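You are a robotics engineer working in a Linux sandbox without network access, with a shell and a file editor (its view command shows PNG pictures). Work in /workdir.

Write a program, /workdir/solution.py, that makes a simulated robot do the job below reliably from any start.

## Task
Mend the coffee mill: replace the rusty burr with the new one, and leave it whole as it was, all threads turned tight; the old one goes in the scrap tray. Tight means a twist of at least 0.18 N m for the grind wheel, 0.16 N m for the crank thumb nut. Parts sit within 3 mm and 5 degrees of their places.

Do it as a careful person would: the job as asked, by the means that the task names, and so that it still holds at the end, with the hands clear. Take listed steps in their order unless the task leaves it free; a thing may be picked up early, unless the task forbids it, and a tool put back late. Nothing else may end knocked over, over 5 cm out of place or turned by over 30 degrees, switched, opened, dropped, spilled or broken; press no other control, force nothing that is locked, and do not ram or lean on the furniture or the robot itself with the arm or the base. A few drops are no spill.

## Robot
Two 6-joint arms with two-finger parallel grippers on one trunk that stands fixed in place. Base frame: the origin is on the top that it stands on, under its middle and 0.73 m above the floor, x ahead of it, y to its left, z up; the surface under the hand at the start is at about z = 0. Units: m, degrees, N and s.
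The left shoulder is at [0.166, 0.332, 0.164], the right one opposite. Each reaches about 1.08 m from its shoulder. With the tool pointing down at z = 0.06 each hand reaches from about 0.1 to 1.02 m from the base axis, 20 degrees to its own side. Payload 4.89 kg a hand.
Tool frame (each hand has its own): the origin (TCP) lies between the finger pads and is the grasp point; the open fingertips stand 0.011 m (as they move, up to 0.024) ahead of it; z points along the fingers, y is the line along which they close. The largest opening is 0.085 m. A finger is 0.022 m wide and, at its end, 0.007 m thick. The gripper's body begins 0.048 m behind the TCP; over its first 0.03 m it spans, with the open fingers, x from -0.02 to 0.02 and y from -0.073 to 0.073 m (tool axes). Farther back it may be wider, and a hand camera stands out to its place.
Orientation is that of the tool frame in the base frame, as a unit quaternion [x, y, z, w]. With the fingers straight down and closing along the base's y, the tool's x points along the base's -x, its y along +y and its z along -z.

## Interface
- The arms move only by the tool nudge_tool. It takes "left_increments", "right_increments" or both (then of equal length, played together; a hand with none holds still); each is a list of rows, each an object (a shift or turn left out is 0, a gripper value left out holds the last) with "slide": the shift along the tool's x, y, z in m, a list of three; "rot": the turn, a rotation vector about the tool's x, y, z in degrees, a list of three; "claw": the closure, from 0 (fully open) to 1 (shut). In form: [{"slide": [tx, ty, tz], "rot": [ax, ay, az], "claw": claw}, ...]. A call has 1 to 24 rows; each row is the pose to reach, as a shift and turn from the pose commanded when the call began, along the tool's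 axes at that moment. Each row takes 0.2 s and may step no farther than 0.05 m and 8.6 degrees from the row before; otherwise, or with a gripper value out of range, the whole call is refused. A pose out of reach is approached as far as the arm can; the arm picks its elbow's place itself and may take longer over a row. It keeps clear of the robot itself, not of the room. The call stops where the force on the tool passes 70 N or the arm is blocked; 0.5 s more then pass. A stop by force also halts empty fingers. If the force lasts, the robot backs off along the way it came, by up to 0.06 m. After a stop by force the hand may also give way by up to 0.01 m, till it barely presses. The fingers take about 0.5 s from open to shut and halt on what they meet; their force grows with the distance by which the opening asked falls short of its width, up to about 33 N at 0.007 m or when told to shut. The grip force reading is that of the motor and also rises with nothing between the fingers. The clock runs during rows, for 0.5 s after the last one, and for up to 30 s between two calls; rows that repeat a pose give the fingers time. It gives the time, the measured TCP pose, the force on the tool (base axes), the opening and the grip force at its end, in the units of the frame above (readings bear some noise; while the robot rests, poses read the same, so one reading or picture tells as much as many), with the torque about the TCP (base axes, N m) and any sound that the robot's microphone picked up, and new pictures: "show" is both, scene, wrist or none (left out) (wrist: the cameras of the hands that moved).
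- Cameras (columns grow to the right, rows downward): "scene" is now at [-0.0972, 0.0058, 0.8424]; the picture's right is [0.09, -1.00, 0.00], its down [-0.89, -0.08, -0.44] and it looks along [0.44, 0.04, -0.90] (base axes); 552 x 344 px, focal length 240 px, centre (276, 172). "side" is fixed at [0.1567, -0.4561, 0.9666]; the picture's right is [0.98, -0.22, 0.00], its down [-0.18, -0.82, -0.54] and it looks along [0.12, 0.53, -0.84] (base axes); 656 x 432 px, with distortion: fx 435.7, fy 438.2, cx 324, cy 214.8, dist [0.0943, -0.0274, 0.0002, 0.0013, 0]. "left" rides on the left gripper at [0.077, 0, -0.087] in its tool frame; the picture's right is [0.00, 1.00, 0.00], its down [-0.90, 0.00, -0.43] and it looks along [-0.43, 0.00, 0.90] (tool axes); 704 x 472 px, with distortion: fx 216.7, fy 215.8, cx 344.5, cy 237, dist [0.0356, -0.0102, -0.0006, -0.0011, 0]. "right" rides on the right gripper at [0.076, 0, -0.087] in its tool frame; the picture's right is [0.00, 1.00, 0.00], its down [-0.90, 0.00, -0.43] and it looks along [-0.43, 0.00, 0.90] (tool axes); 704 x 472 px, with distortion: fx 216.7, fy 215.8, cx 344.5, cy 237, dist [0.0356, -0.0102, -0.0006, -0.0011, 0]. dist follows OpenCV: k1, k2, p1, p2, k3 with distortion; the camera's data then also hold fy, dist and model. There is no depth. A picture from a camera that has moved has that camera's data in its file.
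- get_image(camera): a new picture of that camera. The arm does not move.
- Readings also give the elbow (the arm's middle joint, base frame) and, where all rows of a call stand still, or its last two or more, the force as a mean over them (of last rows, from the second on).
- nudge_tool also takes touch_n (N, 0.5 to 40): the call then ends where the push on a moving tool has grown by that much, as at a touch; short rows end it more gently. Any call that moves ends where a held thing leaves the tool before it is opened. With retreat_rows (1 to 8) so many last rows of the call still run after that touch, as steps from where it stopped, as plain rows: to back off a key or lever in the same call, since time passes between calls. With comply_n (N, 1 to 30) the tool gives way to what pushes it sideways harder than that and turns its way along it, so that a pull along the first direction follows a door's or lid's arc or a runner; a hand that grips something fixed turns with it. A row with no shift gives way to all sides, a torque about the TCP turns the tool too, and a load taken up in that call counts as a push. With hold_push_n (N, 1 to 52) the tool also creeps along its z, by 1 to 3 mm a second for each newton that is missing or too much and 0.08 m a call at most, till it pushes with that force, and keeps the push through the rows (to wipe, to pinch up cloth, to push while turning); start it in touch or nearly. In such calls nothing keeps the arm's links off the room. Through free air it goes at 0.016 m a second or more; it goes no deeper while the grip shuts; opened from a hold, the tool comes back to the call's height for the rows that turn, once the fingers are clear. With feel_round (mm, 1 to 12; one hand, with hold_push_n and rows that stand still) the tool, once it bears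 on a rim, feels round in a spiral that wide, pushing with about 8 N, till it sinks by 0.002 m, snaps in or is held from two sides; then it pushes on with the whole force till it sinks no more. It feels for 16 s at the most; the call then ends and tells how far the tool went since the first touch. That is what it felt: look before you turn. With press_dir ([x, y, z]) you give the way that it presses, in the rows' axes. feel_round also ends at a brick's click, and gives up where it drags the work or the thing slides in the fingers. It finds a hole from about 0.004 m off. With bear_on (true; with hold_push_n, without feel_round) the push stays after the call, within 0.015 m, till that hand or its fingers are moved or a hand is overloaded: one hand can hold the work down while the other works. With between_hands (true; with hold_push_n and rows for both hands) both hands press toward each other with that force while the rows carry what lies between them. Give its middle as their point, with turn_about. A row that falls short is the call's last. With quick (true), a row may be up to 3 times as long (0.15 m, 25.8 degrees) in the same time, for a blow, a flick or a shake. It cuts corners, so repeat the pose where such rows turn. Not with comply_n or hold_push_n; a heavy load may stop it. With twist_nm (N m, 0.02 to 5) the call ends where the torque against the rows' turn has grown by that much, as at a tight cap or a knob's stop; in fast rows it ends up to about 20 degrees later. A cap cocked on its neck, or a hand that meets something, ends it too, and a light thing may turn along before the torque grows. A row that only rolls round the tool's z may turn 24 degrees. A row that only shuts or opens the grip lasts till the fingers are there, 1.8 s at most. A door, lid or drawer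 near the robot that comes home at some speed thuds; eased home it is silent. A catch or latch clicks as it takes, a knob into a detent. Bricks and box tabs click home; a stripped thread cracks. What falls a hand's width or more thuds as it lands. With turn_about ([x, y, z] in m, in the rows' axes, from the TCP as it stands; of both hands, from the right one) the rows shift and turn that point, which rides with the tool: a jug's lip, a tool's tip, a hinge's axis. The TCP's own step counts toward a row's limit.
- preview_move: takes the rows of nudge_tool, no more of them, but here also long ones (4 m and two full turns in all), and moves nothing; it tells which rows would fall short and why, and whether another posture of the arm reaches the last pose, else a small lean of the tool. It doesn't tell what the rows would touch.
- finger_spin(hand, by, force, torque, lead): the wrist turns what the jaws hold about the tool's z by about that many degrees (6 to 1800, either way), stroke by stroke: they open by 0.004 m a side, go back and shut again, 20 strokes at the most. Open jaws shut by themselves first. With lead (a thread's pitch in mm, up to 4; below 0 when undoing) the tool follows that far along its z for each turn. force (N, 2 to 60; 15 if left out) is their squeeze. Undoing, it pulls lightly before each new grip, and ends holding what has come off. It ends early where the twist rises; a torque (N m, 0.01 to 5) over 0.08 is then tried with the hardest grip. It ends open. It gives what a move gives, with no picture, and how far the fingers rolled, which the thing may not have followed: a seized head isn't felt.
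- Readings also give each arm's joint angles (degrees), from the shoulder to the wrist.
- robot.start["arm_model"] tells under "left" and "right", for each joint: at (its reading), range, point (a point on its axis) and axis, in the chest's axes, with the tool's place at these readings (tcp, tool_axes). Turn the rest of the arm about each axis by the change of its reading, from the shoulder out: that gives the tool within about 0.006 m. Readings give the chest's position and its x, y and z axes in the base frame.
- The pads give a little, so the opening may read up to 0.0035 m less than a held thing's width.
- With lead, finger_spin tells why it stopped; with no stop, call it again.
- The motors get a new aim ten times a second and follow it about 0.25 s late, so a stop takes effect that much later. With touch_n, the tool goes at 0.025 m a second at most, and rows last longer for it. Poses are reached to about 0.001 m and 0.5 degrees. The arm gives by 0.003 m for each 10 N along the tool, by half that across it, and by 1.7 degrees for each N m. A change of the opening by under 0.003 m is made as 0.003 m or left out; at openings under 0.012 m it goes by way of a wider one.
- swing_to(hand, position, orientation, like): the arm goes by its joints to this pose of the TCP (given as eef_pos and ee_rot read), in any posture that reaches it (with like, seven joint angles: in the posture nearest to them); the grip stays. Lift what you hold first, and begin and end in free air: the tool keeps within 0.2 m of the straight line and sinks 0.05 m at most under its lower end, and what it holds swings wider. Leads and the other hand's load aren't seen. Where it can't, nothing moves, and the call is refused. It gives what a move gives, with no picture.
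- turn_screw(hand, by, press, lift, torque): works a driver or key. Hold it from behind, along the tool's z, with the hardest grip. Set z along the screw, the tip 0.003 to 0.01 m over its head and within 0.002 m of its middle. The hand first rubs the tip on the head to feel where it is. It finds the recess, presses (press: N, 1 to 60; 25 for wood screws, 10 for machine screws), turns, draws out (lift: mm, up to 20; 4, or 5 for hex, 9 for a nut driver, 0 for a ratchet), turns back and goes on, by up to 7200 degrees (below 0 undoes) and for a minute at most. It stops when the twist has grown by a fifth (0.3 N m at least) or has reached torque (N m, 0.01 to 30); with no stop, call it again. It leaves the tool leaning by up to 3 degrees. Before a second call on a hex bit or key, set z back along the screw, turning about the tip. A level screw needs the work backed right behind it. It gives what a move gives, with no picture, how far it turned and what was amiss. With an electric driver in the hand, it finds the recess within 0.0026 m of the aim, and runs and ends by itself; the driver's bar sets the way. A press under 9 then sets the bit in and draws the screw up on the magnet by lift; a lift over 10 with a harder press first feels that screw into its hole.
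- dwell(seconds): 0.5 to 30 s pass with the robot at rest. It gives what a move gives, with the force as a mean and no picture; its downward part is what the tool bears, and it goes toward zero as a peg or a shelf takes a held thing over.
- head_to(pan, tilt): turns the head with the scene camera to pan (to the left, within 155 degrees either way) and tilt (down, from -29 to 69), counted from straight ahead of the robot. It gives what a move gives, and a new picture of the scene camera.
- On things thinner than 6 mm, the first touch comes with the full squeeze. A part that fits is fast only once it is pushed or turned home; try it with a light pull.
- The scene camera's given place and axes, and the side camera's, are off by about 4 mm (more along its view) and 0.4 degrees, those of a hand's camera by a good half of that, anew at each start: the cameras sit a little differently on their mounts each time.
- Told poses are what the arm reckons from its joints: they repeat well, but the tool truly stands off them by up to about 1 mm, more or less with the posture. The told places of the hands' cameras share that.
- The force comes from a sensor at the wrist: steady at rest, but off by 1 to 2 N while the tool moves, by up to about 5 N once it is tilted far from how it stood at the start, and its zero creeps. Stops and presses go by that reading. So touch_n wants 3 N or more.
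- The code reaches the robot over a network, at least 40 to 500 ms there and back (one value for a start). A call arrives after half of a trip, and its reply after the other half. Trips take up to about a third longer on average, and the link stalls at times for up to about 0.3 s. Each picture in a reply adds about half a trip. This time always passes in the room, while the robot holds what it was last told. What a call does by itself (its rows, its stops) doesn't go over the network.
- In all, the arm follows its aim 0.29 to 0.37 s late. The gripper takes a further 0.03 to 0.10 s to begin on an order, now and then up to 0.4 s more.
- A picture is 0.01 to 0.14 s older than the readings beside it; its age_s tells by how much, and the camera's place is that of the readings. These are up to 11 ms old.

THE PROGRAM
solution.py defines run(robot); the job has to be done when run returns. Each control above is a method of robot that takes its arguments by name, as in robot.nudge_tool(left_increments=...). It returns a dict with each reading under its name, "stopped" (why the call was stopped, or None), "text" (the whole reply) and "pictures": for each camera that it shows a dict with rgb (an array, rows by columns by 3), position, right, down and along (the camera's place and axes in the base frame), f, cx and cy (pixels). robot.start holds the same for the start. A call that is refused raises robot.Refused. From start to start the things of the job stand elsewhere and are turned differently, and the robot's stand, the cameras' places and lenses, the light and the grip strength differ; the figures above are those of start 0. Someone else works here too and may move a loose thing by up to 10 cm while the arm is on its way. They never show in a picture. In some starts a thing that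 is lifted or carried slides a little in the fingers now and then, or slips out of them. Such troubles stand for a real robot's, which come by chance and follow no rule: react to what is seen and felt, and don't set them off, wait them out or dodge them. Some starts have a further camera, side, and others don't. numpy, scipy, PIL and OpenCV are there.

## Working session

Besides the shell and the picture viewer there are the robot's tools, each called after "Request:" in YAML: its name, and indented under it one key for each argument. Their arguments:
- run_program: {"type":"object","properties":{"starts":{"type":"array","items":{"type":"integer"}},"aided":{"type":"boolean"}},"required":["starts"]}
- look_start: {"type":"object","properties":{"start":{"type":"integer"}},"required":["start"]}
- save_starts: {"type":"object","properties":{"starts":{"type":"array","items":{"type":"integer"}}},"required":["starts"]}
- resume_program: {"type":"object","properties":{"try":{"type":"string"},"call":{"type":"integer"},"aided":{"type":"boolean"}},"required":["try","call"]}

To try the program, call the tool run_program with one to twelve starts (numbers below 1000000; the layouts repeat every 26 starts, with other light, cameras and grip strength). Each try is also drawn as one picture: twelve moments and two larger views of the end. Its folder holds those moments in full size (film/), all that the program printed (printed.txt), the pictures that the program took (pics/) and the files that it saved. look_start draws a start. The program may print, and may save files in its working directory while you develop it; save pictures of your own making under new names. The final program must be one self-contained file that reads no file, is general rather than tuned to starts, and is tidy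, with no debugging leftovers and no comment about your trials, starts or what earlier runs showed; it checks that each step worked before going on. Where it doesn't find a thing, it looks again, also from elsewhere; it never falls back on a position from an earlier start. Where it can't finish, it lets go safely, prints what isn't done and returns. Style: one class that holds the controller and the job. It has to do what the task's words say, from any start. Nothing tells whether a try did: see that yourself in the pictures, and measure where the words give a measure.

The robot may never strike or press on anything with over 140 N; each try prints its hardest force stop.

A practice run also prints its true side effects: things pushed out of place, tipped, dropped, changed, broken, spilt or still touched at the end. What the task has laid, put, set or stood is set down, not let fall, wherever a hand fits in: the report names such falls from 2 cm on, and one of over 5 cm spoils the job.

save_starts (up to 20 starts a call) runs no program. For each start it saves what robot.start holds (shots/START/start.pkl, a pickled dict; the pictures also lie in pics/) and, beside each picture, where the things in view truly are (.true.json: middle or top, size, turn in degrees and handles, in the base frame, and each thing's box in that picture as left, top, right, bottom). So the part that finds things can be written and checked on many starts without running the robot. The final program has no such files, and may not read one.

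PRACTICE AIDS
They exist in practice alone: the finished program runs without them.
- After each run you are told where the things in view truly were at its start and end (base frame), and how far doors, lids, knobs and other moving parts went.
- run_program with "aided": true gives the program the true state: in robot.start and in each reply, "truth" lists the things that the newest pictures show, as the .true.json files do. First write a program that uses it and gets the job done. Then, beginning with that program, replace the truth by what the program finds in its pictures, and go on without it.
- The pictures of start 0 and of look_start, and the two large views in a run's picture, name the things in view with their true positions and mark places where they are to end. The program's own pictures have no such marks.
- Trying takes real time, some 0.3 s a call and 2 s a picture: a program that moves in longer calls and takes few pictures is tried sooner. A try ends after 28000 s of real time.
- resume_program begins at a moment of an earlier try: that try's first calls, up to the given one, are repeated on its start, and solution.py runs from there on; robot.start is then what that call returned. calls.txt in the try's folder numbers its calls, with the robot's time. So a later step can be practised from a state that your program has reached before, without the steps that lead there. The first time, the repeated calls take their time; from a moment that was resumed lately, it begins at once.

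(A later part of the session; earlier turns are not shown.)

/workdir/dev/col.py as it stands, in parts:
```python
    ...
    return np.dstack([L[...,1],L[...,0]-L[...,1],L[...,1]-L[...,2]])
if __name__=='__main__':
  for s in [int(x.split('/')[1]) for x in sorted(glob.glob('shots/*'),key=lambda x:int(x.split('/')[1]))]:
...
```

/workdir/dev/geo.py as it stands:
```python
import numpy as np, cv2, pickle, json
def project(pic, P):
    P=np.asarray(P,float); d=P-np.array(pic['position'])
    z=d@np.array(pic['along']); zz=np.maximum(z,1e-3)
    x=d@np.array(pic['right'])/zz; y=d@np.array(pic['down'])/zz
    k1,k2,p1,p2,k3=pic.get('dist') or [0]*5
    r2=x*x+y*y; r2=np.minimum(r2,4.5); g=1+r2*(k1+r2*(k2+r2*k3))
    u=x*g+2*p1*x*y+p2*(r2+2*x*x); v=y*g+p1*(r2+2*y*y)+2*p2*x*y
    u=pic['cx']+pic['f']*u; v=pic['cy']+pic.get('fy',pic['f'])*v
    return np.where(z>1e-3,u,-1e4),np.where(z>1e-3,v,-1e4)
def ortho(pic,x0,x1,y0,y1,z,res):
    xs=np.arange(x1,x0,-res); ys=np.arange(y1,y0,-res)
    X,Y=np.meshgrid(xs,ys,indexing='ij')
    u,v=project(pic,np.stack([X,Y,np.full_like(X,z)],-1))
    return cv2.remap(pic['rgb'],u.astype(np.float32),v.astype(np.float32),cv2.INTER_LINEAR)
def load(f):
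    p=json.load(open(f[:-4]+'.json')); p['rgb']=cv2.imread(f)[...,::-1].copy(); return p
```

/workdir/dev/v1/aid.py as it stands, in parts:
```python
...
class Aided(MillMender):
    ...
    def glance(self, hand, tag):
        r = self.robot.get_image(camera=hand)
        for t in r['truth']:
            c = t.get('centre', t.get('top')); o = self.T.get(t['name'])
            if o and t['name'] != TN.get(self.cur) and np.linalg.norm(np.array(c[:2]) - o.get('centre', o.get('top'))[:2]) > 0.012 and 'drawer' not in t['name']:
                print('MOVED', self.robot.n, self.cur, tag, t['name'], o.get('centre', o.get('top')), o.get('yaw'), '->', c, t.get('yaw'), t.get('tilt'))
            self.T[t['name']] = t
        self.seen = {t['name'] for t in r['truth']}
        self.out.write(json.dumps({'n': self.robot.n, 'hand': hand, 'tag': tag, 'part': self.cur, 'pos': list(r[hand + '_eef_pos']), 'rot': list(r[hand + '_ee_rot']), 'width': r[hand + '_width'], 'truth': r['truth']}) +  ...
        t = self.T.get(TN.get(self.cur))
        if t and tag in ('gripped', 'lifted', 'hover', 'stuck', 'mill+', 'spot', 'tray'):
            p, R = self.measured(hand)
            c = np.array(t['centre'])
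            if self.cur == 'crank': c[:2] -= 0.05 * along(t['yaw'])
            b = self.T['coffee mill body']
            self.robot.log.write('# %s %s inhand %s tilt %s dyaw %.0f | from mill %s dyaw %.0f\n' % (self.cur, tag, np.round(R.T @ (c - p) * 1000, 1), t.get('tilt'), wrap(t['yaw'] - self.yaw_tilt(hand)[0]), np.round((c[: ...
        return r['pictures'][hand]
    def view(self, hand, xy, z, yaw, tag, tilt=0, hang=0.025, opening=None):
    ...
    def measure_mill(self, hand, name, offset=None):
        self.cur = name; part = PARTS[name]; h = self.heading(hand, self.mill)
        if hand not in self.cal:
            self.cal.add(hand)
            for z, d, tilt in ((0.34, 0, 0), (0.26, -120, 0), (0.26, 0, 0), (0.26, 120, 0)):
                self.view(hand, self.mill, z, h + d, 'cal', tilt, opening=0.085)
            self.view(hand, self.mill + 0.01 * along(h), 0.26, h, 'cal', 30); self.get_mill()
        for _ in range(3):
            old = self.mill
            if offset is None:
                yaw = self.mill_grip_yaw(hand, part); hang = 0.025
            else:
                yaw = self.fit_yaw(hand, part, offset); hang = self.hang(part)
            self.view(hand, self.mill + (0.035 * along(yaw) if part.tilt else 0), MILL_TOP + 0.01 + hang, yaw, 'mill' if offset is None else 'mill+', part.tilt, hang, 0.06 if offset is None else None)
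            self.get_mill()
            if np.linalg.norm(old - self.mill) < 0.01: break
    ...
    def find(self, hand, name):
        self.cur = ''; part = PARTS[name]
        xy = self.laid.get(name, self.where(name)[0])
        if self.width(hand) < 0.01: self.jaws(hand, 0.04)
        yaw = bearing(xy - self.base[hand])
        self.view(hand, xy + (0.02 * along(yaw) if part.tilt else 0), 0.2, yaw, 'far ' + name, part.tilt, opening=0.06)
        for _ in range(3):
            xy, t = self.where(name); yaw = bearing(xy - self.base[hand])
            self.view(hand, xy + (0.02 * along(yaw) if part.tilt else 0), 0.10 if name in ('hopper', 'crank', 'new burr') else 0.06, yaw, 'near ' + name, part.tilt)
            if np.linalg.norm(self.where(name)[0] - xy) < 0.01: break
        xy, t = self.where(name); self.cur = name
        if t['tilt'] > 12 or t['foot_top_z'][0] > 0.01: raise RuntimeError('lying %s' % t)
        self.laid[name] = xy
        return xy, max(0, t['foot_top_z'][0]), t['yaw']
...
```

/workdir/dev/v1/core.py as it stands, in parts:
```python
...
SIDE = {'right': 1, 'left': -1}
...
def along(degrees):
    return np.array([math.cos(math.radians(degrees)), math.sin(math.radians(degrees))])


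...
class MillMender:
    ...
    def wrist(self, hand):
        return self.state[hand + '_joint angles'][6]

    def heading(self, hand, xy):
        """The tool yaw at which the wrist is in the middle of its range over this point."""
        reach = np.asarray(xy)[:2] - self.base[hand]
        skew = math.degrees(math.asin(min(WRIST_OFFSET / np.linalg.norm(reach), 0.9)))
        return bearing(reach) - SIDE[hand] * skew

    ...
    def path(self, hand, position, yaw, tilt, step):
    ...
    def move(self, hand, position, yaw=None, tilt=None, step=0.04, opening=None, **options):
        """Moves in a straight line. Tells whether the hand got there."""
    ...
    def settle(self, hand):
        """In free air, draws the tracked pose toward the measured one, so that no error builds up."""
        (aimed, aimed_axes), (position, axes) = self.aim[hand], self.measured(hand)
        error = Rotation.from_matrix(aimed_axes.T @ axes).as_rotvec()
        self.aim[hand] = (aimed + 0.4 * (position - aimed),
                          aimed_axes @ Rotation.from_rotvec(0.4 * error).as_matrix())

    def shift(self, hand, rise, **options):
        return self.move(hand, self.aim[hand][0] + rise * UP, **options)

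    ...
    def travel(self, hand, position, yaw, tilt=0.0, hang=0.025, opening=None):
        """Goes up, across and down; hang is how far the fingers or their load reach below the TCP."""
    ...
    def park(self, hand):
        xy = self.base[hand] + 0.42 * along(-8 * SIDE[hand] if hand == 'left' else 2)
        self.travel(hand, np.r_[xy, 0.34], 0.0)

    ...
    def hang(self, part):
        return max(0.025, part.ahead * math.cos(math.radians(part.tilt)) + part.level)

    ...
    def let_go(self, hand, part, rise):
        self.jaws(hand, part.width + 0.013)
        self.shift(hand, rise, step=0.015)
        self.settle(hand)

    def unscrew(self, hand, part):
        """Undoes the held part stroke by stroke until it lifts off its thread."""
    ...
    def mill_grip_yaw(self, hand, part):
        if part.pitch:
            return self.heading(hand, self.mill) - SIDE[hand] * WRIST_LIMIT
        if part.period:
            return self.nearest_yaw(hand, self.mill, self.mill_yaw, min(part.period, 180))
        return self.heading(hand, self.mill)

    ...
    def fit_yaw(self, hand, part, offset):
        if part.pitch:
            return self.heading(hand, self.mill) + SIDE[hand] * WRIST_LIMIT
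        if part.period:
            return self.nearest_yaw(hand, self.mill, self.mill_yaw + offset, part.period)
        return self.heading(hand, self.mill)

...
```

```bash
cd /workdir && python3 - <<'EOF'
import re
s=open('dev/v1/core.py').read()
s=s.replace("""        xy = self.base[hand] + 0.42 * along(-8 * SIDE[hand] if hand == 'left' else 2)
        self.travel(hand, np.r_[xy, 0.34], 0.0)""","""        position = np.r_[self.base[hand] + [0.62, 0.0], 0.42]
        self.move(hand, np.r_[self.aim[hand][0][:2], max(0.34, self.aim[hand][0][2])])
        self.travel(hand, position, 0.0)""")
open('dev/v1/core.py','w').write(s)
s=open('dev/v1/aid.py').read()
s=s.replace("""            if offset is None:
                yaw = self.mill_grip_yaw(hand, part); hang = 0.025
            else:
                yaw = self.fit_yaw(hand, part, offset); hang = self.hang(part)
""","""            yaw = self.heading(hand, self.mill); hang = 0.025 if offset is None else self.hang(part)
""").replace("'new burr') else 0.06, yaw","'new burr') else 0.07, yaw")
open('dev/v1/aid.py','w').write(s)
EOF
cat dev/v1/core.py dev/v1/aid.py > solution.py; python3 -c "import solution"
```

```text
(no output)
```

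Request:
run_program:
  starts: [104,106,111,122,125,129]
  aided: true

```text
start 104: the program crashed; ended at 5 s after 5 calls; force stops 0; side effects: none; picture: runs/016_start104/film.png
truly, at the start (base frame, m): coffee mill body middle [0.273, 0.167, 0.102], turned -110.0 degrees; new burr middle [0.251, -0.239, 0.02], turned -114.0 degrees; mill hopper middle [0.273, 0.167, 0.133], turned -110.0 degrees; lock collar middle [0.273, 0.167, 0.176], turned -110.0 degrees; mill crank middle [0.256, 0.121, 0.203], turned -110.0 degrees; grind wheel middle [0.273, 0.167, 0.168], turned -110.0 degrees; crank thumb nut middle [0.273, 0.167, 0.201], turned -110.0 degrees; rusty burr middle [0.273, 0.167, 0.119], turned -110.0 degrees; cmill scrap top [0.236, 0.407, 0.004], turned -73.0 degrees; coffee mill leaflet middle [0.656, 0.07, 0.133], turned -92.0 degrees; scrap tray middle [0.236, 0.407, 0.015], turned -73.0 degrees
truly, at the end (base frame, m): coffee mill body middle [0.273, 0.167, 0.102], turned -110.0 degrees; new burr middle [0.251, -0.239, 0.02], turned -114.0 degrees; mill hopper middle [0.273, 0.167, 0.133], turned -110.0 degrees; lock collar middle [0.273, 0.167, 0.176], turned -110.0 degrees; mill crank middle [0.256, 0.121, 0.203], turned -110.0 degrees; grind wheel middle [0.273, 0.167, 0.168], turned -110.0 degrees; crank thumb nut middle [0.273, 0.167, 0.201], turned -110.0 degrees; rusty burr middle [0.273, 0.167, 0.119], turned -110.0 degrees; cmill scrap top [0.236, 0.407, 0.004], turned -73.0 degrees; coffee mill drawer middle [0.253, 0.175, 0.028], slid to 0.0 (shut 0.0, open 0.06)
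truly, parts that move: coffee mill drawer slides from 0 (shut) to 60 (open) mm: 0 at the start, 0 to 0 on the way, 0 at the end
 return self.glance(hand, tag)
           ~~~~~~~~~~~^^^^^^^^^^^
  File "solution.py", line 446, in glance
    self.out.write(json.dumps({'n': self.robot.n, 'hand': hand, 'tag': tag, 'part': self.cur, 'pos': list(r[hand + '_eef_pos']), 'rot': list(r[hand + '_ee_rot']), 'width': r[hand + '_width'], 'truth': r['truth']}) + '\n'); self.out.flush()
                                                                                                          ~^^^^^^^^^^^^^^^^^^^
KeyError: 'right_eef_pos'

Traceback (most recent call last):
  File "solution.py", line 545, in run
    m.mend()
    ~~~~~~^^
  File "solution.py", line 378, in mend
    self.survey()
    ~~~~~~~~~~~^^
  File "solution.py", line 465, in survey
    pics.append(self.view('right', np.array(xy), 0.40, 0, 'survey', opening=0.085))
                ~~~~~~~~~^^^^^^^^^^^^^^^^^^^^^^^^^^^^^^^^^^^^^^^^^^^^^^^^^^^^^^^^^
  File "solution.py", line 458, in view
    return self.glance(hand, tag)
           ~~~~~~~~~~~^^^^^^^^^^^
  File "solution.py", line 446, in glance
    self.out.write(json.dumps({'n': self.robot.n, 'hand': hand, 'tag': tag, 'part': self.cur, 'pos': list(r[hand + '_eef_pos']), 'rot': list(r[hand + '_ee_rot']), 'width': r[hand + '_width'], 'truth': r['truth']}) + '\n'); self.out.flush()
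                                                                                                          ~^^^^^^^^^^^^^^^^^^^
KeyError: 'right_eef_pos'

During handling of the above exception, another exception occurred:

Traceback (most recent call last):
  File "solution.py", line 549, in run
    for h in SIDE: m.glance(h, 'fail')
                   ~~~~~~~~^^^^^^^^^^^
  File "solution.py", line 446, in glance
    self.out.write(json.dumps({'n': self.robot.n, 'hand': hand, 'tag': tag, 'part': self.cur, 'pos': list(r[hand + '_eef_pos']), 'rot': list(r[hand + '_ee_rot']), 'width': r[hand + '_width'], 'truth': r['truth']}) + '\n'); self.out.flush()
                                                                                                          ~^^^^^^^^^^^^^^^^^^^
KeyError: 'right_eef_pos'

start 106: the program crashed; ended at 7 s after 5 calls; force stops 0; side effects: none; picture: runs/016_start106/film.png
truly, at the start (base frame, m): coffee mill body middle [0.18, -0.05, 0.102], turned -80.0 degrees; new burr middle [0.207, -0.473, 0.02], turned -59.0 degrees; mill hopper middle [0.18, -0.05, 0.133], turned -80.0 degrees; lock collar middle [0.18, -0.05, 0.176], turned -80.0 degrees; mill crank middle [0.189, -0.099, 0.203], turned -80.0 degrees; grind wheel middle [0.18, -0.05, 0.168], turned -80.0 degrees; crank thumb nut middle [0.18, -0.05, 0.201], turned -80.0 degrees; rusty burr middle [0.18, -0.05, 0.119], turned -80.0 degrees; cmill scrap top [0.278, 0.256, 0.004], turned -79.0 degrees; coffee mill leaflet middle [0.643, 0.026, 0.133], turned -95.0 degrees
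truly, at the end (base frame, m): coffee mill body middle [0.18, -0.05, 0.102], turned -80.0 degrees; new burr middle [0.207, -0.473, 0.02], turned -59.0 degrees; mill hopper middle [0.18, -0.05, 0.133], turned -80.0 degrees; lock collar middle [0.18, -0.05, 0.176], turned -80.0 degrees; mill crank middle [0.189, -0.099, 0.203], turned -80.0 degrees; grind wheel middle [0.18, -0.05, 0.168], turned -80.0 degrees; crank thumb nut middle [0.18, -0.05, 0.201], turned -80.0 degrees; rusty burr middle [0.18, -0.05, 0.119], turned -80.0 degrees; cmill scrap top [0.278, 0.256, 0.004], turned -79.0 degrees; coffee mill drawer middle [0.16, -0.054, 0.028], slid to 0.0 (shut 0.0, open 0.06); coffee mill leaflet middle [0.643, 0.026, 0.133], turned -95.0 degrees
truly, parts that move: coffee mill drawer slides from 0 (shut) to 60 (open) mm: 0 at the start, 0 to 0 on the way, 0 at the end
 return self.glance(hand, tag)
           ~~~~~~~~~~~^^^^^^^^^^^
  File "solution.py", line 446, in glance
    self.out.write(json.dumps({'n': self.robot.n, 'hand': hand, 'tag': tag, 'part': self.cur, 'pos': list(r[hand + '_eef_pos']), 'rot': list(r[hand + '_ee_rot']), 'width': r[hand + '_width'], 'truth': r['truth']}) + '\n'); self.out.flush()
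                                                                                                          ~^^^^^^^^^^^^^^^^^^^
KeyError: 'right_eef_pos'

Traceback (most recent call last):
  File "solution.py", line 545, in run
    m.mend()
    ~~~~~~^^
  File "solution.py", line 378, in mend
    self.survey()
    ~~~~~~~~~~~^^
  File "solution.py", line 465, in survey
    pics.append(self.view('right', np.array(xy), 0.40, 0, 'survey', opening=0.085))
                ~~~~~~~~~^^^^^^^^^^^^^^^^^^^^^^^^^^^^^^^^^^^^^^^^^^^^^^^^^^^^^^^^^
  File "solution.py", line 458, in view
    return self.glance(hand, tag)
           ~~~~~~~~~~~^^^^^^^^^^^
  File "solution.py", line 446, in glance
    self.out.write(json.dumps({'n': self.robot.n, 'hand': hand, 'tag': tag, 'part': self.cur, 'pos': list(r[hand + '_eef_pos']), 'rot': list(r[hand + '_ee_rot']), 'width': r[hand + '_width'], 'truth': r['truth']}) + '\n'); self.out.flush()
                                                                                                          ~^^^^^^^^^^^^^^^^^^^
KeyError: 'right_eef_pos'

During handling of the above exception, another exception occurred:

Traceback (most recent call last):
  File "solution.py", line 549, in run
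    for h in SIDE: m.glance(h, 'fail')
                   ~~~~~~~~^^^^^^^^^^^
  File "solution.py", line 446, in glance
    self.out.write(json.dumps({'n': self.robot.n, 'hand': hand, 'tag': tag, 'part': self.cur, 'pos': list(r[hand + '_eef_pos']), 'rot': list(r[hand + '_ee_rot']), 'width': r[hand + '_width'], 'truth': r['truth']}) + '\n'); self.out.flush()
                                                                                                          ~^^^^^^^^^^^^^^^^^^^
KeyError: 'right_eef_pos'

start 111: the program crashed; ended at 5 s after 5 calls; force stops 0; side effects: none; picture: runs/016_start111/film.png
truly, at the start (base frame, m): coffee mill body middle [0.23, -0.083, 0.102], turned -144.0 degrees; new burr middle [0.239, -0.302, 0.02], turned -114.0 degrees; mill hopper middle [0.23, -0.083, 0.133], turned -144.0 degrees; mill crank middle [0.19, -0.112, 0.203], turned -144.0 degrees; grind wheel middle [0.23, -0.083, 0.168], turned -144.0 degrees; crank thumb nut middle [0.23, -0.083, 0.201], turned -144.0 degrees; rusty burr middle [0.23, -0.083, 0.119], turned -144.0 degrees; cmill scrap top [0.283, 0.352, 0.004], turned -89.0 degrees; coffee mill leaflet middle [0.648, 0.066, 0.133], turned -88.0 degrees
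truly, at the end (base frame, m): coffee mill body middle [0.23, -0.083, 0.102], turned -144.0 degrees; new burr middle [0.239, -0.302, 0.02], turned -114.0 degrees; mill hopper middle [0.23, -0.083, 0.133], turned -144.0 degrees; lock collar middle [0.23, -0.084, 0.176], turned -144.0 degrees; mill crank middle [0.19, -0.112, 0.203], turned -144.0 degrees; grind wheel middle [0.23, -0.083, 0.168], turned -144.0 degrees; crank thumb nut middle [0.23, -0.083, 0.201], turned -144.0 degrees; rusty burr middle [0.23, -0.083, 0.119], turned -144.0 degrees; cmill scrap top [0.283, 0.352, 0.004], turned -89.0 degrees; coffee mill drawer middle [0.218, -0.067, 0.028], slid to 0.0 (shut 0.0, open 0.06); coffee mill leaflet middle [0.648, 0.066, 0.133], turned -88.0 degrees
truly, parts that move: coffee mill drawer slides from 0 (shut) to 60 (open) mm: 0 at the start, 0 to 0 on the way, 0 at the end
 return self.glance(hand, tag)
           ~~~~~~~~~~~^^^^^^^^^^^
  File "solution.py", line 446, in glance
    self.out.write(json.dumps({'n': self.robot.n, 'hand': hand, 'tag': tag, 'part': self.cur, 'pos': list(r[hand + '_eef_pos']), 'rot': list(r[hand + '_ee_rot']), 'width': r[hand + '_width'], 'truth': r['truth']}) + '\n'); self.out.flush()
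                                                                                                          ~^^^^^^^^^^^^^^^^^^^
KeyError: 'right_eef_pos'

Traceback (most recent call last):
  File "solution.py", line 545, in run
    m.mend()
    ~~~~~~^^
  File "solution.py", line 378, in mend
    self.survey()
    ~~~~~~~~~~~^^
  File "solution.py", line 465, in survey
    pics.append(self.view('right', np.array(xy), 0.40, 0, 'survey', opening=0.085))
                ~~~~~~~~~^^^^^^^^^^^^^^^^^^^^^^^^^^^^^^^^^^^^^^^^^^^^^^^^^^^^^^^^^
  File "solution.py", line 458, in view
    return self.glance(hand, tag)
           ~~~~~~~~~~~^^^^^^^^^^^
  File "solution.py", line 446, in glance
    self.out.write(json.dumps({'n': self.robot.n, 'hand': hand, 'tag': tag, 'part': self.cur, 'pos': list(r[hand + '_eef_pos']), 'rot': list(r[hand + '_ee_rot']), 'width': r[hand + '_width'], 'truth': r['truth']}) + '\n'); self.out.flush()
                                                                                                          ~^^^^^^^^^^^^^^^^^^^
KeyError: 'right_eef_pos'

During handling of the above exception, another exception occurred:

Traceback (most recent call last):
  File "solution.py", line 549, in run
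    for h in SIDE: m.glance(h, 'fail')
                   ~~~~~~~~^^^^^^^^^^^
  File "solution.py", line 446, in glance
    self.out.write(json.dumps({'n': self.robot.n, 'hand': hand, 'tag': tag, 'part': self.cur, 'pos': list(r[hand + '_eef_pos']), 'rot': list(r[hand + '_ee_rot']), 'width': r[hand + '_width'], 'truth': r['truth']}) + '\n'); self.out.flush()
                                                                                                          ~^^^^^^^^^^^^^^^^^^^
KeyError: 'right_eef_pos'

start 122: the program crashed; ended at 9 s after 5 calls; force stops 0; side effects: none; picture: runs/016_start122/film.png
truly, at the start (base frame, m): coffee mill body middle [0.255, -0.187, 0.102], turned -137.0 degrees; new burr middle [0.219, -0.37, 0.02], turned -61.0 degrees; mill hopper middle [0.255, -0.187, 0.133], turned -137.0 degrees; lock collar middle [0.255, -0.187, 0.176], turned -137.0 degrees; mill crank middle [0.219, -0.221, 0.203], turned -137.0 degrees; grind wheel middle [0.255, -0.187, 0.168], turned -137.0 degrees; crank thumb nut middle [0.255, -0.187, 0.201], turned -137.0 degrees; rusty burr middle [0.255, -0.187, 0.119], turned -137.0 degrees; cmill scrap top [0.26, 0.302, 0.004], turned -106.0 degrees; coffee mill leaflet middle [0.643, -0.126, 0.133], turned -88.0 degrees; coffee mill drawer middle [0.241, -0.172, 0.028], slid to 0.0 (shut 0.0, open 0.06); blue parts tray middle [0.219, -0.37, 0.006], turned -61.0 degrees
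truly, at the end (base frame, m): coffee mill body middle [0.255, -0.187, 0.102], turned -137.0 degrees; new burr middle [0.219, -0.37, 0.02], turned -61.0 degrees; mill hopper middle [0.255, -0.187, 0.133], turned -137.0 degrees; lock collar middle [0.255, -0.187, 0.176], turned -137.0 degrees; mill crank middle [0.219, -0.221, 0.203], turned -137.0 degrees; grind wheel middle [0.255, -0.187, 0.168], turned -137.0 degrees; crank thumb nut middle [0.255, -0.187, 0.201], turned -137.0 degrees; rusty burr middle [0.255, -0.187, 0.119], turned -137.0 degrees; cmill scrap top [0.26, 0.302, 0.004], turned -106.0 degrees; coffee mill drawer middle [0.241, -0.172, 0.028], slid to 0.0 (shut 0.0, open 0.06); coffee mill leaflet middle [0.643, -0.126, 0.133], turned -88.0 degrees
truly, parts that move: coffee mill drawer slides from 0 (shut) to 60 (open) mm: 0 at the start, 0 to 0 on the way, 0 at the end
 return self.glance(hand, tag)
           ~~~~~~~~~~~^^^^^^^^^^^
  File "solution.py", line 446, in glance
    self.out.write(json.dumps({'n': self.robot.n, 'hand': hand, 'tag': tag, 'part': self.cur, 'pos': list(r[hand + '_eef_pos']), 'rot': list(r[hand + '_ee_rot']), 'width': r[hand + '_width'], 'truth': r['truth']}) + '\n'); self.out.flush()
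                                                                                                          ~^^^^^^^^^^^^^^^^^^^
KeyError: 'right_eef_pos'

Traceback (most recent call last):
  File "solution.py", line 545, in run
    m.mend()
    ~~~~~~^^
  File "solution.py", line 378, in mend
    self.survey()
    ~~~~~~~~~~~^^
  File "solution.py", line 465, in survey
    pics.append(self.view('right', np.array(xy), 0.40, 0, 'survey', opening=0.085))
                ~~~~~~~~~^^^^^^^^^^^^^^^^^^^^^^^^^^^^^^^^^^^^^^^^^^^^^^^^^^^^^^^^^
  File "solution.py", line 458, in view
    return self.glance(hand, tag)
           ~~~~~~~~~~~^^^^^^^^^^^
  File "solution.py", line 446, in glance
    self.out.write(json.dumps({'n': self.robot.n, 'hand': hand, 'tag': tag, 'part': self.cur, 'pos': list(r[hand + '_eef_pos']), 'rot': list(r[hand + '_ee_rot']), 'width': r[hand + '_width'], 'truth': r['truth']}) + '\n'); self.out.flush()
                                                                                                          ~^^^^^^^^^^^^^^^^^^^
KeyError: 'right_eef_pos'

During handling of the above exception, another exception occurred:

Traceback (most recent call last):
  File "solution.py", line 549, in run
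    for h in SIDE: m.glance(h, 'fail')
                   ~~~~~~~~^^^^^^^^^^^
  File "solution.py", line 446, in glance
    self.out.write(json.dumps({'n': self.robot.n, 'hand': hand, 'tag': tag, 'part': self.cur, 'pos': list(r[hand + '_eef_pos']), 'rot': list(r[hand + '_ee_rot']), 'width': r[hand + '_width'], 'truth': r['truth']}) + '\n'); self.out.flush()
                                                                                                          ~^^^^^^^^^^^^^^^^^^^
KeyError: 'right_eef_pos'

start 125: the program crashed; ended at 9 s after 5 calls; force stops 0; side effects: none; picture: runs/016_start125/film.png
truly, at the start (base frame, m): coffee mill body middle [0.362, -0.186, 0.102], turned -63.0 degrees; new burr middle [0.257, -0.402, 0.02], turned -87.0 degrees; mill hopper middle [0.362, -0.186, 0.133], turned -63.0 degrees; lock collar middle [0.362, -0.186, 0.176], turned -63.0 degrees; mill crank middle [0.385, -0.23, 0.203], turned -63.0 degrees; grind wheel middle [0.362, -0.186, 0.168], turned -63.0 degrees; crank thumb nut middle [0.362, -0.186, 0.201], turned -63.0 degrees; rusty burr middle [0.362, -0.186, 0.119], turned -63.0 degrees; cmill scrap top [0.245, 0.327, 0.004], turned -106.0 degrees; coffee mill leaflet middle [0.617, -0.056, 0.133], turned -99.0 degrees
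truly, at the end (base frame, m): coffee mill body middle [0.362, -0.186, 0.102], turned -63.0 degrees; new burr middle [0.257, -0.402, 0.02], turned -87.0 degrees; mill hopper middle [0.362, -0.186, 0.133], turned -63.0 degrees; lock collar middle [0.362, -0.186, 0.176], turned -63.0 degrees; mill crank middle [0.385, -0.23, 0.203], turned -63.0 degrees; grind wheel middle [0.362, -0.186, 0.168], turned -63.0 degrees; crank thumb nut middle [0.362, -0.186, 0.201], turned -63.0 degrees; rusty burr middle [0.362, -0.186, 0.119], turned -63.0 degrees; cmill scrap top [0.245, 0.327, 0.004], turned -106.0 degrees; coffee mill drawer middle [0.344, -0.196, 0.028], slid to 0.0 (shut 0.0, open 0.06); coffee mill leaflet middle [0.617, -0.056, 0.133], turned -99.0 degrees
truly, parts that move: coffee mill drawer slides from 0 (shut) to 60 (open) mm: 0 at the start, 0 to 0 on the way, 0 at the end
 return self.glance(hand, tag)
           ~~~~~~~~~~~^^^^^^^^^^^
  File "solution.py", line 446, in glance
    self.out.write(json.dumps({'n': self.robot.n, 'hand': hand, 'tag': tag, 'part': self.cur, 'pos': list(r[hand + '_eef_pos']), 'rot': list(r[hand + '_ee_rot']), 'width': r[hand + '_width'], 'truth': r['truth']}) + '\n'); self.out.flush()
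                                                                                                          ~^^^^^^^^^^^^^^^^^^^
KeyError: 'right_eef_pos'

Traceback (most recent call last):
  File "solution.py", line 545, in run
    m.mend()
    ~~~~~~^^
  File "solution.py", line 378, in mend
    self.survey()
    ~~~~~~~~~~~^^
  File "solution.py", line 465, in survey
    pics.append(self.view('right', np.array(xy), 0.40, 0, 'survey', opening=0.085))
                ~~~~~~~~~^^^^^^^^^^^^^^^^^^^^^^^^^^^^^^^^^^^^^^^^^^^^^^^^^^^^^^^^^
  File "solution.py", line 458, in view
    return self.glance(hand, tag)
           ~~~~~~~~~~~^^^^^^^^^^^
  File "solution.py", line 446, in glance
    self.out.write(json.dumps({'n': self.robot.n, 'hand': hand, 'tag': tag, 'part': self.cur, 'pos': list(r[hand + '_eef_pos']), 'rot': list(r[hand + '_ee_rot']), 'width': r[hand + '_width'], 'truth': r['truth']}) + '\n'); self.out.flush()
                                                                                                          ~^^^^^^^^^^^^^^^^^^^
KeyError: 'right_eef_pos'

During handling of the above exception, another exception occurred:

Traceback (most recent call last):
  File "solution.py", line 549, in run
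    for h in SIDE: m.glance(h, 'fail')
                   ~~~~~~~~^^^^^^^^^^^
  File "solution.py", line 446, in glance
    self.out.write(json.dumps({'n': self.robot.n, 'hand': hand, 'tag': tag, 'part': self.cur, 'pos': list(r[hand + '_eef_pos']), 'rot': list(r[hand + '_ee_rot']), 'width': r[hand + '_width'], 'truth': r['truth']}) + '\n'); self.out.flush()
                                                                                                          ~^^^^^^^^^^^^^^^^^^^
KeyError: 'right_eef_pos'

start 129: the program crashed; ended at 8 s after 5 calls; force stops 0; side effects: none; picture: runs/016_start129/film.png
truly, at the start (base frame, m): coffee mill body middle [0.291, -0.168, 0.102], turned -45.0 degrees; new burr middle [0.211, -0.422, 0.02], turned -102.0 degrees; mill hopper middle [0.291, -0.168, 0.133], turned -45.0 degrees; lock collar middle [0.291, -0.168, 0.176], turned -45.0 degrees; mill crank middle [0.326, -0.203, 0.203], turned -45.0 degrees; grind wheel middle [0.291, -0.168, 0.168], turned -45.0 degrees; crank thumb nut middle [0.291, -0.168, 0.201], turned -45.0 degrees; rusty burr middle [0.291, -0.168, 0.119], turned -45.0 degrees; cmill scrap top [0.247, 0.263, 0.004], turned -60.0 degrees; coffee mill leaflet middle [0.652, -0.118, 0.133], turned -91.0 degrees; coffee mill drawer middle [0.276, -0.183, 0.028], slid to 0.0 (shut 0.0, open 0.06)
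truly, at the end (base frame, m): coffee mill body middle [0.291, -0.168, 0.102], turned -45.0 degrees; new burr middle [0.211, -0.422, 0.02], turned -102.0 degrees; mill hopper middle [0.291, -0.168, 0.133], turned -45.0 degrees; lock collar middle [0.291, -0.168, 0.176], turned -45.0 degrees; mill crank middle [0.326, -0.203, 0.203], turned -45.0 degrees; grind wheel middle [0.291, -0.168, 0.168], turned -45.0 degrees; crank thumb nut middle [0.291, -0.168, 0.201], turned -45.0 degrees; rusty burr middle [0.291, -0.168, 0.119], turned -45.0 degrees; cmill scrap top [0.247, 0.263, 0.004], turned -60.0 degrees; coffee mill drawer middle [0.276, -0.183, 0.028], slid to 0.0 (shut 0.0, open 0.06); coffee mill leaflet middle [0.652, -0.118, 0.133], turned -91.0 degrees
truly, parts that move: coffee mill drawer slides from 0 (shut) to 60 (open) mm: 0 at the start, 0 to 0 on the way, 0 at the end
 return self.glance(hand, tag)
           ~~~~~~~~~~~^^^^^^^^^^^
  File "solution.py", line 446, in glance
    self.out.write(json.dumps({'n': self.robot.n, 'hand': hand, 'tag': tag, 'part': self.cur, 'pos': list(r[hand + '_eef_pos']), 'rot': list(r[hand + '_ee_rot']), 'width': r[hand + '_width'], 'truth': r['truth']}) + '\n'); self.out.flush()
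                                                                                                          ~^^^^^^^^^^^^^^^^^^^
KeyError: 'right_eef_pos'

Traceback (most recent call last):
  File "solution.py", line 545, in run
    m.mend()
    ~~~~~~^^
  File "solution.py", line 378, in mend
    self.survey()
    ~~~~~~~~~~~^^
  File "solution.py", line 465, in survey
    pics.append(self.view('right', np.array(xy), 0.40, 0, 'survey', opening=0.085))
                ~~~~~~~~~^^^^^^^^^^^^^^^^^^^^^^^^^^^^^^^^^^^^^^^^^^^^^^^^^^^^^^^^^
  File "solution.py", line 458, in view
    return self.glance(hand, tag)
           ~~~~~~~~~~~^^^^^^^^^^^
  File "solution.py", line 446, in glance
    self.out.write(json.dumps({'n': self.robot.n, 'hand': hand, 'tag': tag, 'part': self.cur, 'pos': list(r[hand + '_eef_pos']), 'rot': list(r[hand + '_ee_rot']), 'width': r[hand + '_width'], 'truth': r['truth']}) + '\n'); self.out.flush()
                                                                                                          ~^^^^^^^^^^^^^^^^^^^
KeyError: 'right_eef_pos'

During handling of the above exception, another exception occurred:

Traceback (most recent call last):
  File "solution.py", line 549, in run
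    for h in SIDE: m.glance(h, 'fail')
                   ~~~~~~~~^^^^^^^^^^^
  File "solution.py", line 446, in glance
    self.out.write(json.dumps({'n': self.robot.n, 'hand': hand, 'tag': tag, 'part': self.cur, 'pos': list(r[hand + '_eef_pos']), 'rot': list(r[hand + '_ee_rot']), 'width': r[hand + '_width'], 'truth': r['truth']}) + '\n'); self.out.flush()
                                                                                                          ~^^^^^^^^^^^^^^^^^^^
KeyError: 'right_eef_pos'
```

```bash
cd /workdir && sed -i "s/'pos': list(r\[hand + '_eef_pos'\]), 'rot': list(r\[hand + '_ee_rot'\]), 'width': r\[hand + '_width'\]/'pos': list(self.state[hand + '_eef_pos']), 'rot': list(self.state[hand + '_ee_rot']), 'width': self.width(hand)/" dev/v1/aid.py && cat > dev/mock.py <<'EOF'
"""Kinematic stand-in for smoke tests: python3 dev/mock.py file start"""
import sys, pickle, json, glob, math, runpy, os, copy
import numpy as np
from scipy.spatial.transform import Rotation as Rot
G = {'crank thumb nut': (.193, .017, .0235, .001), 'mill crank': (.181, .045, .0204, 0), 'lock collar': (.172, .009, .0232, 0), 'grind wheel': (.163, .009, .033, .0015),
     'mill hopper': (.103, .06, .022, 0), 'rusty burr': (.103, .031, .0208, 0), 'new burr': (.103, .031, .0208, 0)}
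LEVEL = {'mill hopper': .047, 'rusty burr': .027, 'new burr': .027}
class Refused(Exception): pass
class Mock:
    Refused = Refused
    def __init__(s, n):
        s.start = pickle.load(open(f'/workdir/shots/{n}/start.pkl', 'rb')); s.r = dict(s.start); s.T = {}
        for f in glob.glob(f'/workdir/shots/{n}/pics/*.true.json'):
            for t in json.load(open(f))['things']: s.T[t['name']] = t
        b = s.T['coffee mill body']; s.m = np.array(b['centre'][:2]); s.yaw = b['yaw']
        s.P = {k: [np.r_[s.m, g[0]], s.yaw] for k, g in G.items()}; s.P['new burr'] = [np.r_[s.T['new burr']['centre'][:2], .004], 0]
        s.th = {'crank thumb nut': 0, 'grind wheel': 0}
        s.pose = {h: (np.array(s.r[h + '_eef_pos']), Rot.from_quat(s.r[h + '_ee_rot']).as_matrix()) for h in ('left', 'right')}
        s.ty = {h: 0 for h in s.pose}; s.w = {h: .0853 for h in s.pose}; s.held = {h: None for h in s.pose}; s.t = 0; s.mz = 0; s.pics = 0
    def reply(s, stopped=None):
        r = s.r = dict(s.r); r['stopped'] = stopped; r['text'] = stopped or 'time:'; r['time'] = s.t
        for h, sd in (('left', -1), ('right', 1)):
            p, R = s.pose[h]; w = p - .242 * R[:, 2]; d = w[:2] - [.06, -.42 * sd]
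            hd = math.degrees(math.atan2(d[1], d[0]) - sd * math.asin(min(.99, .133 / np.linalg.norm(d))))
            j6 = sd * (hd - s.ty[h])
            if abs(j6) > 175: print('MOCK wrist out of range', h, j6, p)
            r[h + '_eef_pos'] = p.round(4).tolist(); r[h + '_ee_rot'] = Rot.from_matrix(R).as_quat().tolist(); r[h + '_width'] = s.w[h]
            r[h + '_joint angles'] = [sd * hd, 0, 0, 0, 0, 0, j6]; r[h + '_moment'] = [0, 0, s.mz]; r[h + '_force'] = [0, 0, 0]
        return r
    def preview_move(s, **k): return {'text': 'all rows are reached', 'stopped': None}
    def dwell(s, seconds): s.t += seconds; return s.reply()
    def nudge_tool(s, left_increments=None, right_increments=None, touch_n=None, twist_nm=None, **k):
        h = 'left' if left_increments else 'right'; rows = left_increments or right_increments
        assert 1 <= len(rows) <= 24
        p0, R0 = s.pose[h]; s.t += .7
        for row in rows:
            s.t += .2
            p = p0 + R0 @ row.get('slide', [0, 0, 0]); R = R0 @ Rot.from_rotvec(row.get('rot', [0, 0, 0]), degrees=True).as_matrix()
            pp, Rp = s.pose[h]; d = Rot.from_matrix(Rp.T @ R).as_rotvec(degrees=True)
            if np.linalg.norm(p - pp) > .05 or np.linalg.norm(d) > (24 if np.abs(row.get('rot', [0, 0, 0])[:2]).max() < 1e-6 else 8.6): raise Refused('step %s %s' % (p - pp, d))
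            dy = (math.degrees(math.atan2(-R[0, 1], R[1, 1])) - s.ty[h] + 180) % 360 - 180
            n = s.held[h]
            if n:
                q = s.P[n][0] + (p - pp); on = np.linalg.norm(q[:2] - s.m) < .004 and s.P[n][0][2] < .205
                if n in s.th and on and s.P[n][0][2] < G[n][0] + 6 * G[n][3] + .002 and (s.th[n] < 2160 or dy < 0):
                    s.th[n] = min(s.th[n] + dy, 2160); q[2] = G[n][0] + max(0, s.th[n]) / 360 * G[n][3]; s.mz = max(0, -s.th[n] * .03)
                    if twist_nm and s.mz > twist_nm: s.ty[h] += dy; s.pose[h] = p, R; return s.reply('the torque grew')
                    if touch_n and abs(p[2] - pp[2]) > 0: return s.reply("by as much as was asked, row's line")
                else:
                    fl = G[n][0] + 6 * G[n][3] if on else .004 * ('burr' in n)
                    if q[2] < fl - 1e-6 and touch_n:
                        s.pose[h] = p + [0, 0, fl - q[2]], R; s.P[n][0][2] = fl; return s.reply("by as much as was asked, row's line")
                    if np.abs(R[:, 2] - Rp[:, 2]).max() > 1e-4 or 'burr' in n: q = p + R @ s.off
                s.P[n] = [q, s.P[n][1] + dy]
            s.pose[h] = p, R; s.ty[h] += dy
            if 'claw' in row:
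                assert 0 <= row['claw'] <= 1
                s.w[h] = .0853 * (1 - row['claw']); s.held[h] = None; s.mz = 0
                if row['claw'] > .99:
                    for n, (q, y) in s.P.items():
                        g = p + R[:, 2] * (.018 if 'burr' in n else .024) - q - [0, 0, LEVEL.get(n, .002)]
                        if np.abs(g).max() < .004: s.held[h] = n; s.w[h] = G[n][2]; s.off = R.T @ (q - p)
        return s.reply()
    def get_image(s, camera):
        s.pics += 1
        pic = dict(s.start['pictures'][camera]); T = copy.deepcopy(s.T)
        for n, (q, y) in s.P.items():
            c = q + [0, 0, G[n][1] / 2]
            if n == 'mill crank': c[:2] += .05 * np.array([math.cos(math.radians(y)), math.sin(math.radians(y))])
            T[n] = {'name': n, 'centre': c.tolist(), 'yaw': y, 'tilt': 0, 'foot_top_z': [q[2], q[2] + G[n][1]]}
        return {'pictures': {camera: pic}, 'truth': list(T.values()), 'text': ''}
if __name__ == '__main__':
    f = os.path.abspath(sys.argv[1]); os.makedirs('/tmp/mock', exist_ok=True); os.chdir('/tmp/mock')
    for n in sys.argv[2:]:
        m = Mock(int(n)); runpy.run_path(f)['run'](m); print(n, 'time', round(m.t), 'pics', m.pics, {k: np.round(v[0], 3).tolist() for k, v in m.P.items() if abs(v[0][2] - G[k][0]) > .002})
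EOF
cat dev/v1/core.py dev/v1/aid.py > solution.py; python3 dev/mock.py solution.py 4 18 0 25 2>&1 | tail -30 | cut -c1-250
```

```text
                         ^^^^^^^^^^^^^^^^^^^^^^^^^^
ValueError: The truth value of an array with more than one element is ambiguous. Use a.any() or a.all()

18 time 9 pics 5 {'new burr': [0.219, -0.37, 0.004]}
~~~~~^^
  File "/workdir/solution.py", line 378, in mend
    self.survey()
    ~~~~~~~~~~~^^
  File "/workdir/solution.py", line 476, in survey
    u, v = project(p, np.dstack([X, Y, 0 * X]))
           ~~~~~~~^^^^^^^^^^^^^^^^^^^^^^^^^^^^^
  File "/workdir/solution.py", line 401, in project
    k1, k2, p1, p2, k3 = pic.get('dist') or [0] * 5
                         ^^^^^^^^^^^^^^^^^^^^^^^^^^
ValueError: The truth value of an array with more than one element is ambiguous. Use a.any() or a.all()

0 time 7 pics 5 {'new burr': [0.251, -0.239, 0.004]}
~~~~~^^
  File "/workdir/solution.py", line 378, in mend
    self.survey()
    ~~~~~~~~~~~^^
  File "/workdir/solution.py", line 476, in survey
    u, v = project(p, np.dstack([X, Y, 0 * X]))
           ~~~~~~~^^^^^^^^^^^^^^^^^^^^^^^^^^^^^
  File "/workdir/solution.py", line 401, in project
    k1, k2, p1, p2, k3 = pic.get('dist') or [0] * 5
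                         ^^^^^^^^^^^^^^^^^^^^^^^^^^
ValueError: The truth value of an array with more than one element is ambiguous. Use a.any() or a.all()

25 time 10 pics 5 {'new burr': [0.211, -0.422, 0.004]}
```

```bash
cd /workdir && sed -i "s/pic.get('dist') or \[0\] \* 5/pic.get('dist', [0] * 5)/" dev/v1/aid.py dev/geo.py; cat dev/v1/core.py dev/v1/aid.py > solution.py; python3 dev/mock.py solution.py 4 18 0 25 2>&1 | tail -30 | cut -c1-250
```

```text
MOVED 66 crank mill crank thumb nut [0.5367304309773813, -0.32643746549702446, 0.09347481481481493] 1992.0906351544504 -> [0.4600121723909528, -0.3200149861988094, 0.0085] 1992.0906351544504 0
MOVED 87 collar mill mill crank [0.5148515276214382, -0.4188501229953125, 0.10750000000000001] -137.0 -> [0.4585449776777207, -0.4713440787169999, 0.0225] -137.0 0
MOVED 108 wheel mill lock collar [0.5559509728004418, -0.20233312466838693, 0.08950000000000008] -170.53152716608443 -> [0.47998038912017704, -0.21501324986735432, 0.0045] -170.5315271660844 0
MOVED 156 hopper mill grind wheel [0.6796694014492154, -0.43880107675682456, 0.08946222222222233] 1982.752686822119 -> [0.6049877605796866, -0.42000043070272985, 0.0045] 1982.752686822119 0
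MOVED 178 rusty burr cal mill hopper [0.38771975006844084, -0.6204303355394097, 0.11499999999999999] -231.70306762363668 -> [0.3400079000273765, -0.5600121342157641, 0.03] -231.70306762363668 0
MOVED 211  far new burr rusty burr [0.3152682737044265, 0.26937651515475863, 0.17291154273188009] -107.40334076944168 -> [0.26000373845968155, 0.30200075109880853, 0.019500000000000003] -107.40334076944168 0
324 wheel tight after 2164
436 thumb nut tight after 2164
done
18 time 700 pics 85 {'rusty burr': [0.26, 0.302, 0.004]}
MOVED 66 crank mill crank thumb nut [0.5367335713740713, -0.32639992376363863, 0.09347481481481484] 1985.47138761496 -> [0.46001342854962896, -0.31999996950545523, 0.0085] 1985.47138761496 0
MOVED 87 collar mill mill crank [0.5956515107494257, -0.35452305344105706, 0.10749999999999996] -110.0 -> [0.5693369668796329, -0.4268947542022765, 0.0225] -109.99999999999997 0
MOVED 108 wheel mill lock collar [0.46182701765583833, -0.43274670313150587, 0.08950000000000002] -201.121495348117 -> [0.39001080706233543, -0.4050186812526024, 0.0045] -201.121495348117 0
MOVED 156 hopper mill grind wheel [0.5356881801364536, -0.19584728338332816, 0.08946222222222228] 2000.8318947885405 -> [0.4599952720545818, -0.21001891335333123, 0.0045] 2000.8318947885405 0
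MOVED 178 rusty burr cal mill hopper [0.6518950318829118, -0.25598078717581774, 0.11499999999999999] -177.0079398491588 -> [0.5749980127531651, -0.25999231487032715, 0.03] -177.0079398491588 0
MOVED 211  far new burr rusty burr [0.30001999795221995, 0.40231328467715727, 0.17291154273188014] -88.01551143927125 -> [0.2360030213207356, 0.40698521080526034, 0.019499999999999997] -88.01551143927128 0
321 wheel tight after 2165
433 thumb nut tight after 2165
done
0 time 716 pics 85 {'rusty burr': [0.236, 0.407, 0.004]}
MOVED 66 crank mill crank thumb nut [0.5366455163697713, -0.3323800284830866, 0.09347481481481484] 2083.074713402748 -> [0.4600182065479089, -0.32499201139323436, 0.0085] 2083.074713402748 0
MOVED 87 collar mill mill crank [0.5158614357137375, -0.5308614357137372, 0.10749999999999996] -45.0 -> [0.46141665222413747, -0.4764166522241368, 0.0225] -45.0 0
MOVED 108 wheel mill lock collar [0.6652179359517416, -0.4164700367686224, 0.08950000000000002] -102.35080021942548 -> [0.5900071743806972, -0.3999880147074487, 0.0045] -102.35080021942548 0
MOVED 156 hopper mill grind wheel [0.4440622774382947, -0.39106606419464973, 0.08946222222222222] 2072.696753959161 -> [0.36998491097531805, -0.3699864256778597, 0.0045] 2072.696753959161 0
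MOVED 178 rusty burr cal mill hopper [0.7155862566419566, -0.5607665463332495, 0.11499999999999999] -23.551020896872615 -> [0.6449945026567834, -0.5299866185332999, 0.03] -23.551020896872615 0
MOVED 211  far new burr rusty burr [0.29616701787586786, 0.22175205357428918, 0.17291154273188014] -28.55274266795169 -> [0.24702330108047835, 0.26299103306731925, 0.019499999999999997] -28.55274266795172 0
321 wheel tight after 2165
433 thumb nut tight after 2165
done
25 time 701 pics 85 {'rusty burr': [0.247, 0.263, 0.004]}
```

```bash
cd /workdir && python3 - <<'EOF'
s=open('dev/v1/core.py').read()
s=s.replace("""        self.shift(hand, rise, step=0.015)
        self.settle(hand)
""","""        self.shift(hand, rise, step=0.015)
        self.settle(hand)
        self.glance(hand, 'released')
""")
open('dev/v1/core.py','w').write(s)
EOF
cat dev/v1/core.py dev/v1/aid.py > solution.py; python3 dev/mock.py solution.py 4 18 2>&1 | tail -30 | cut -c1-250
```

```text
332 wheel tight after 2165
447 thumb nut tight after 2165
done
4 time 703 pics 97 {'rusty burr': [0.274, 0.375, 0.004]}
332 wheel tight after 2164
447 thumb nut tight after 2164
done
18 time 700 pics 97 {'rusty burr': [0.26, 0.302, 0.004]}
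```

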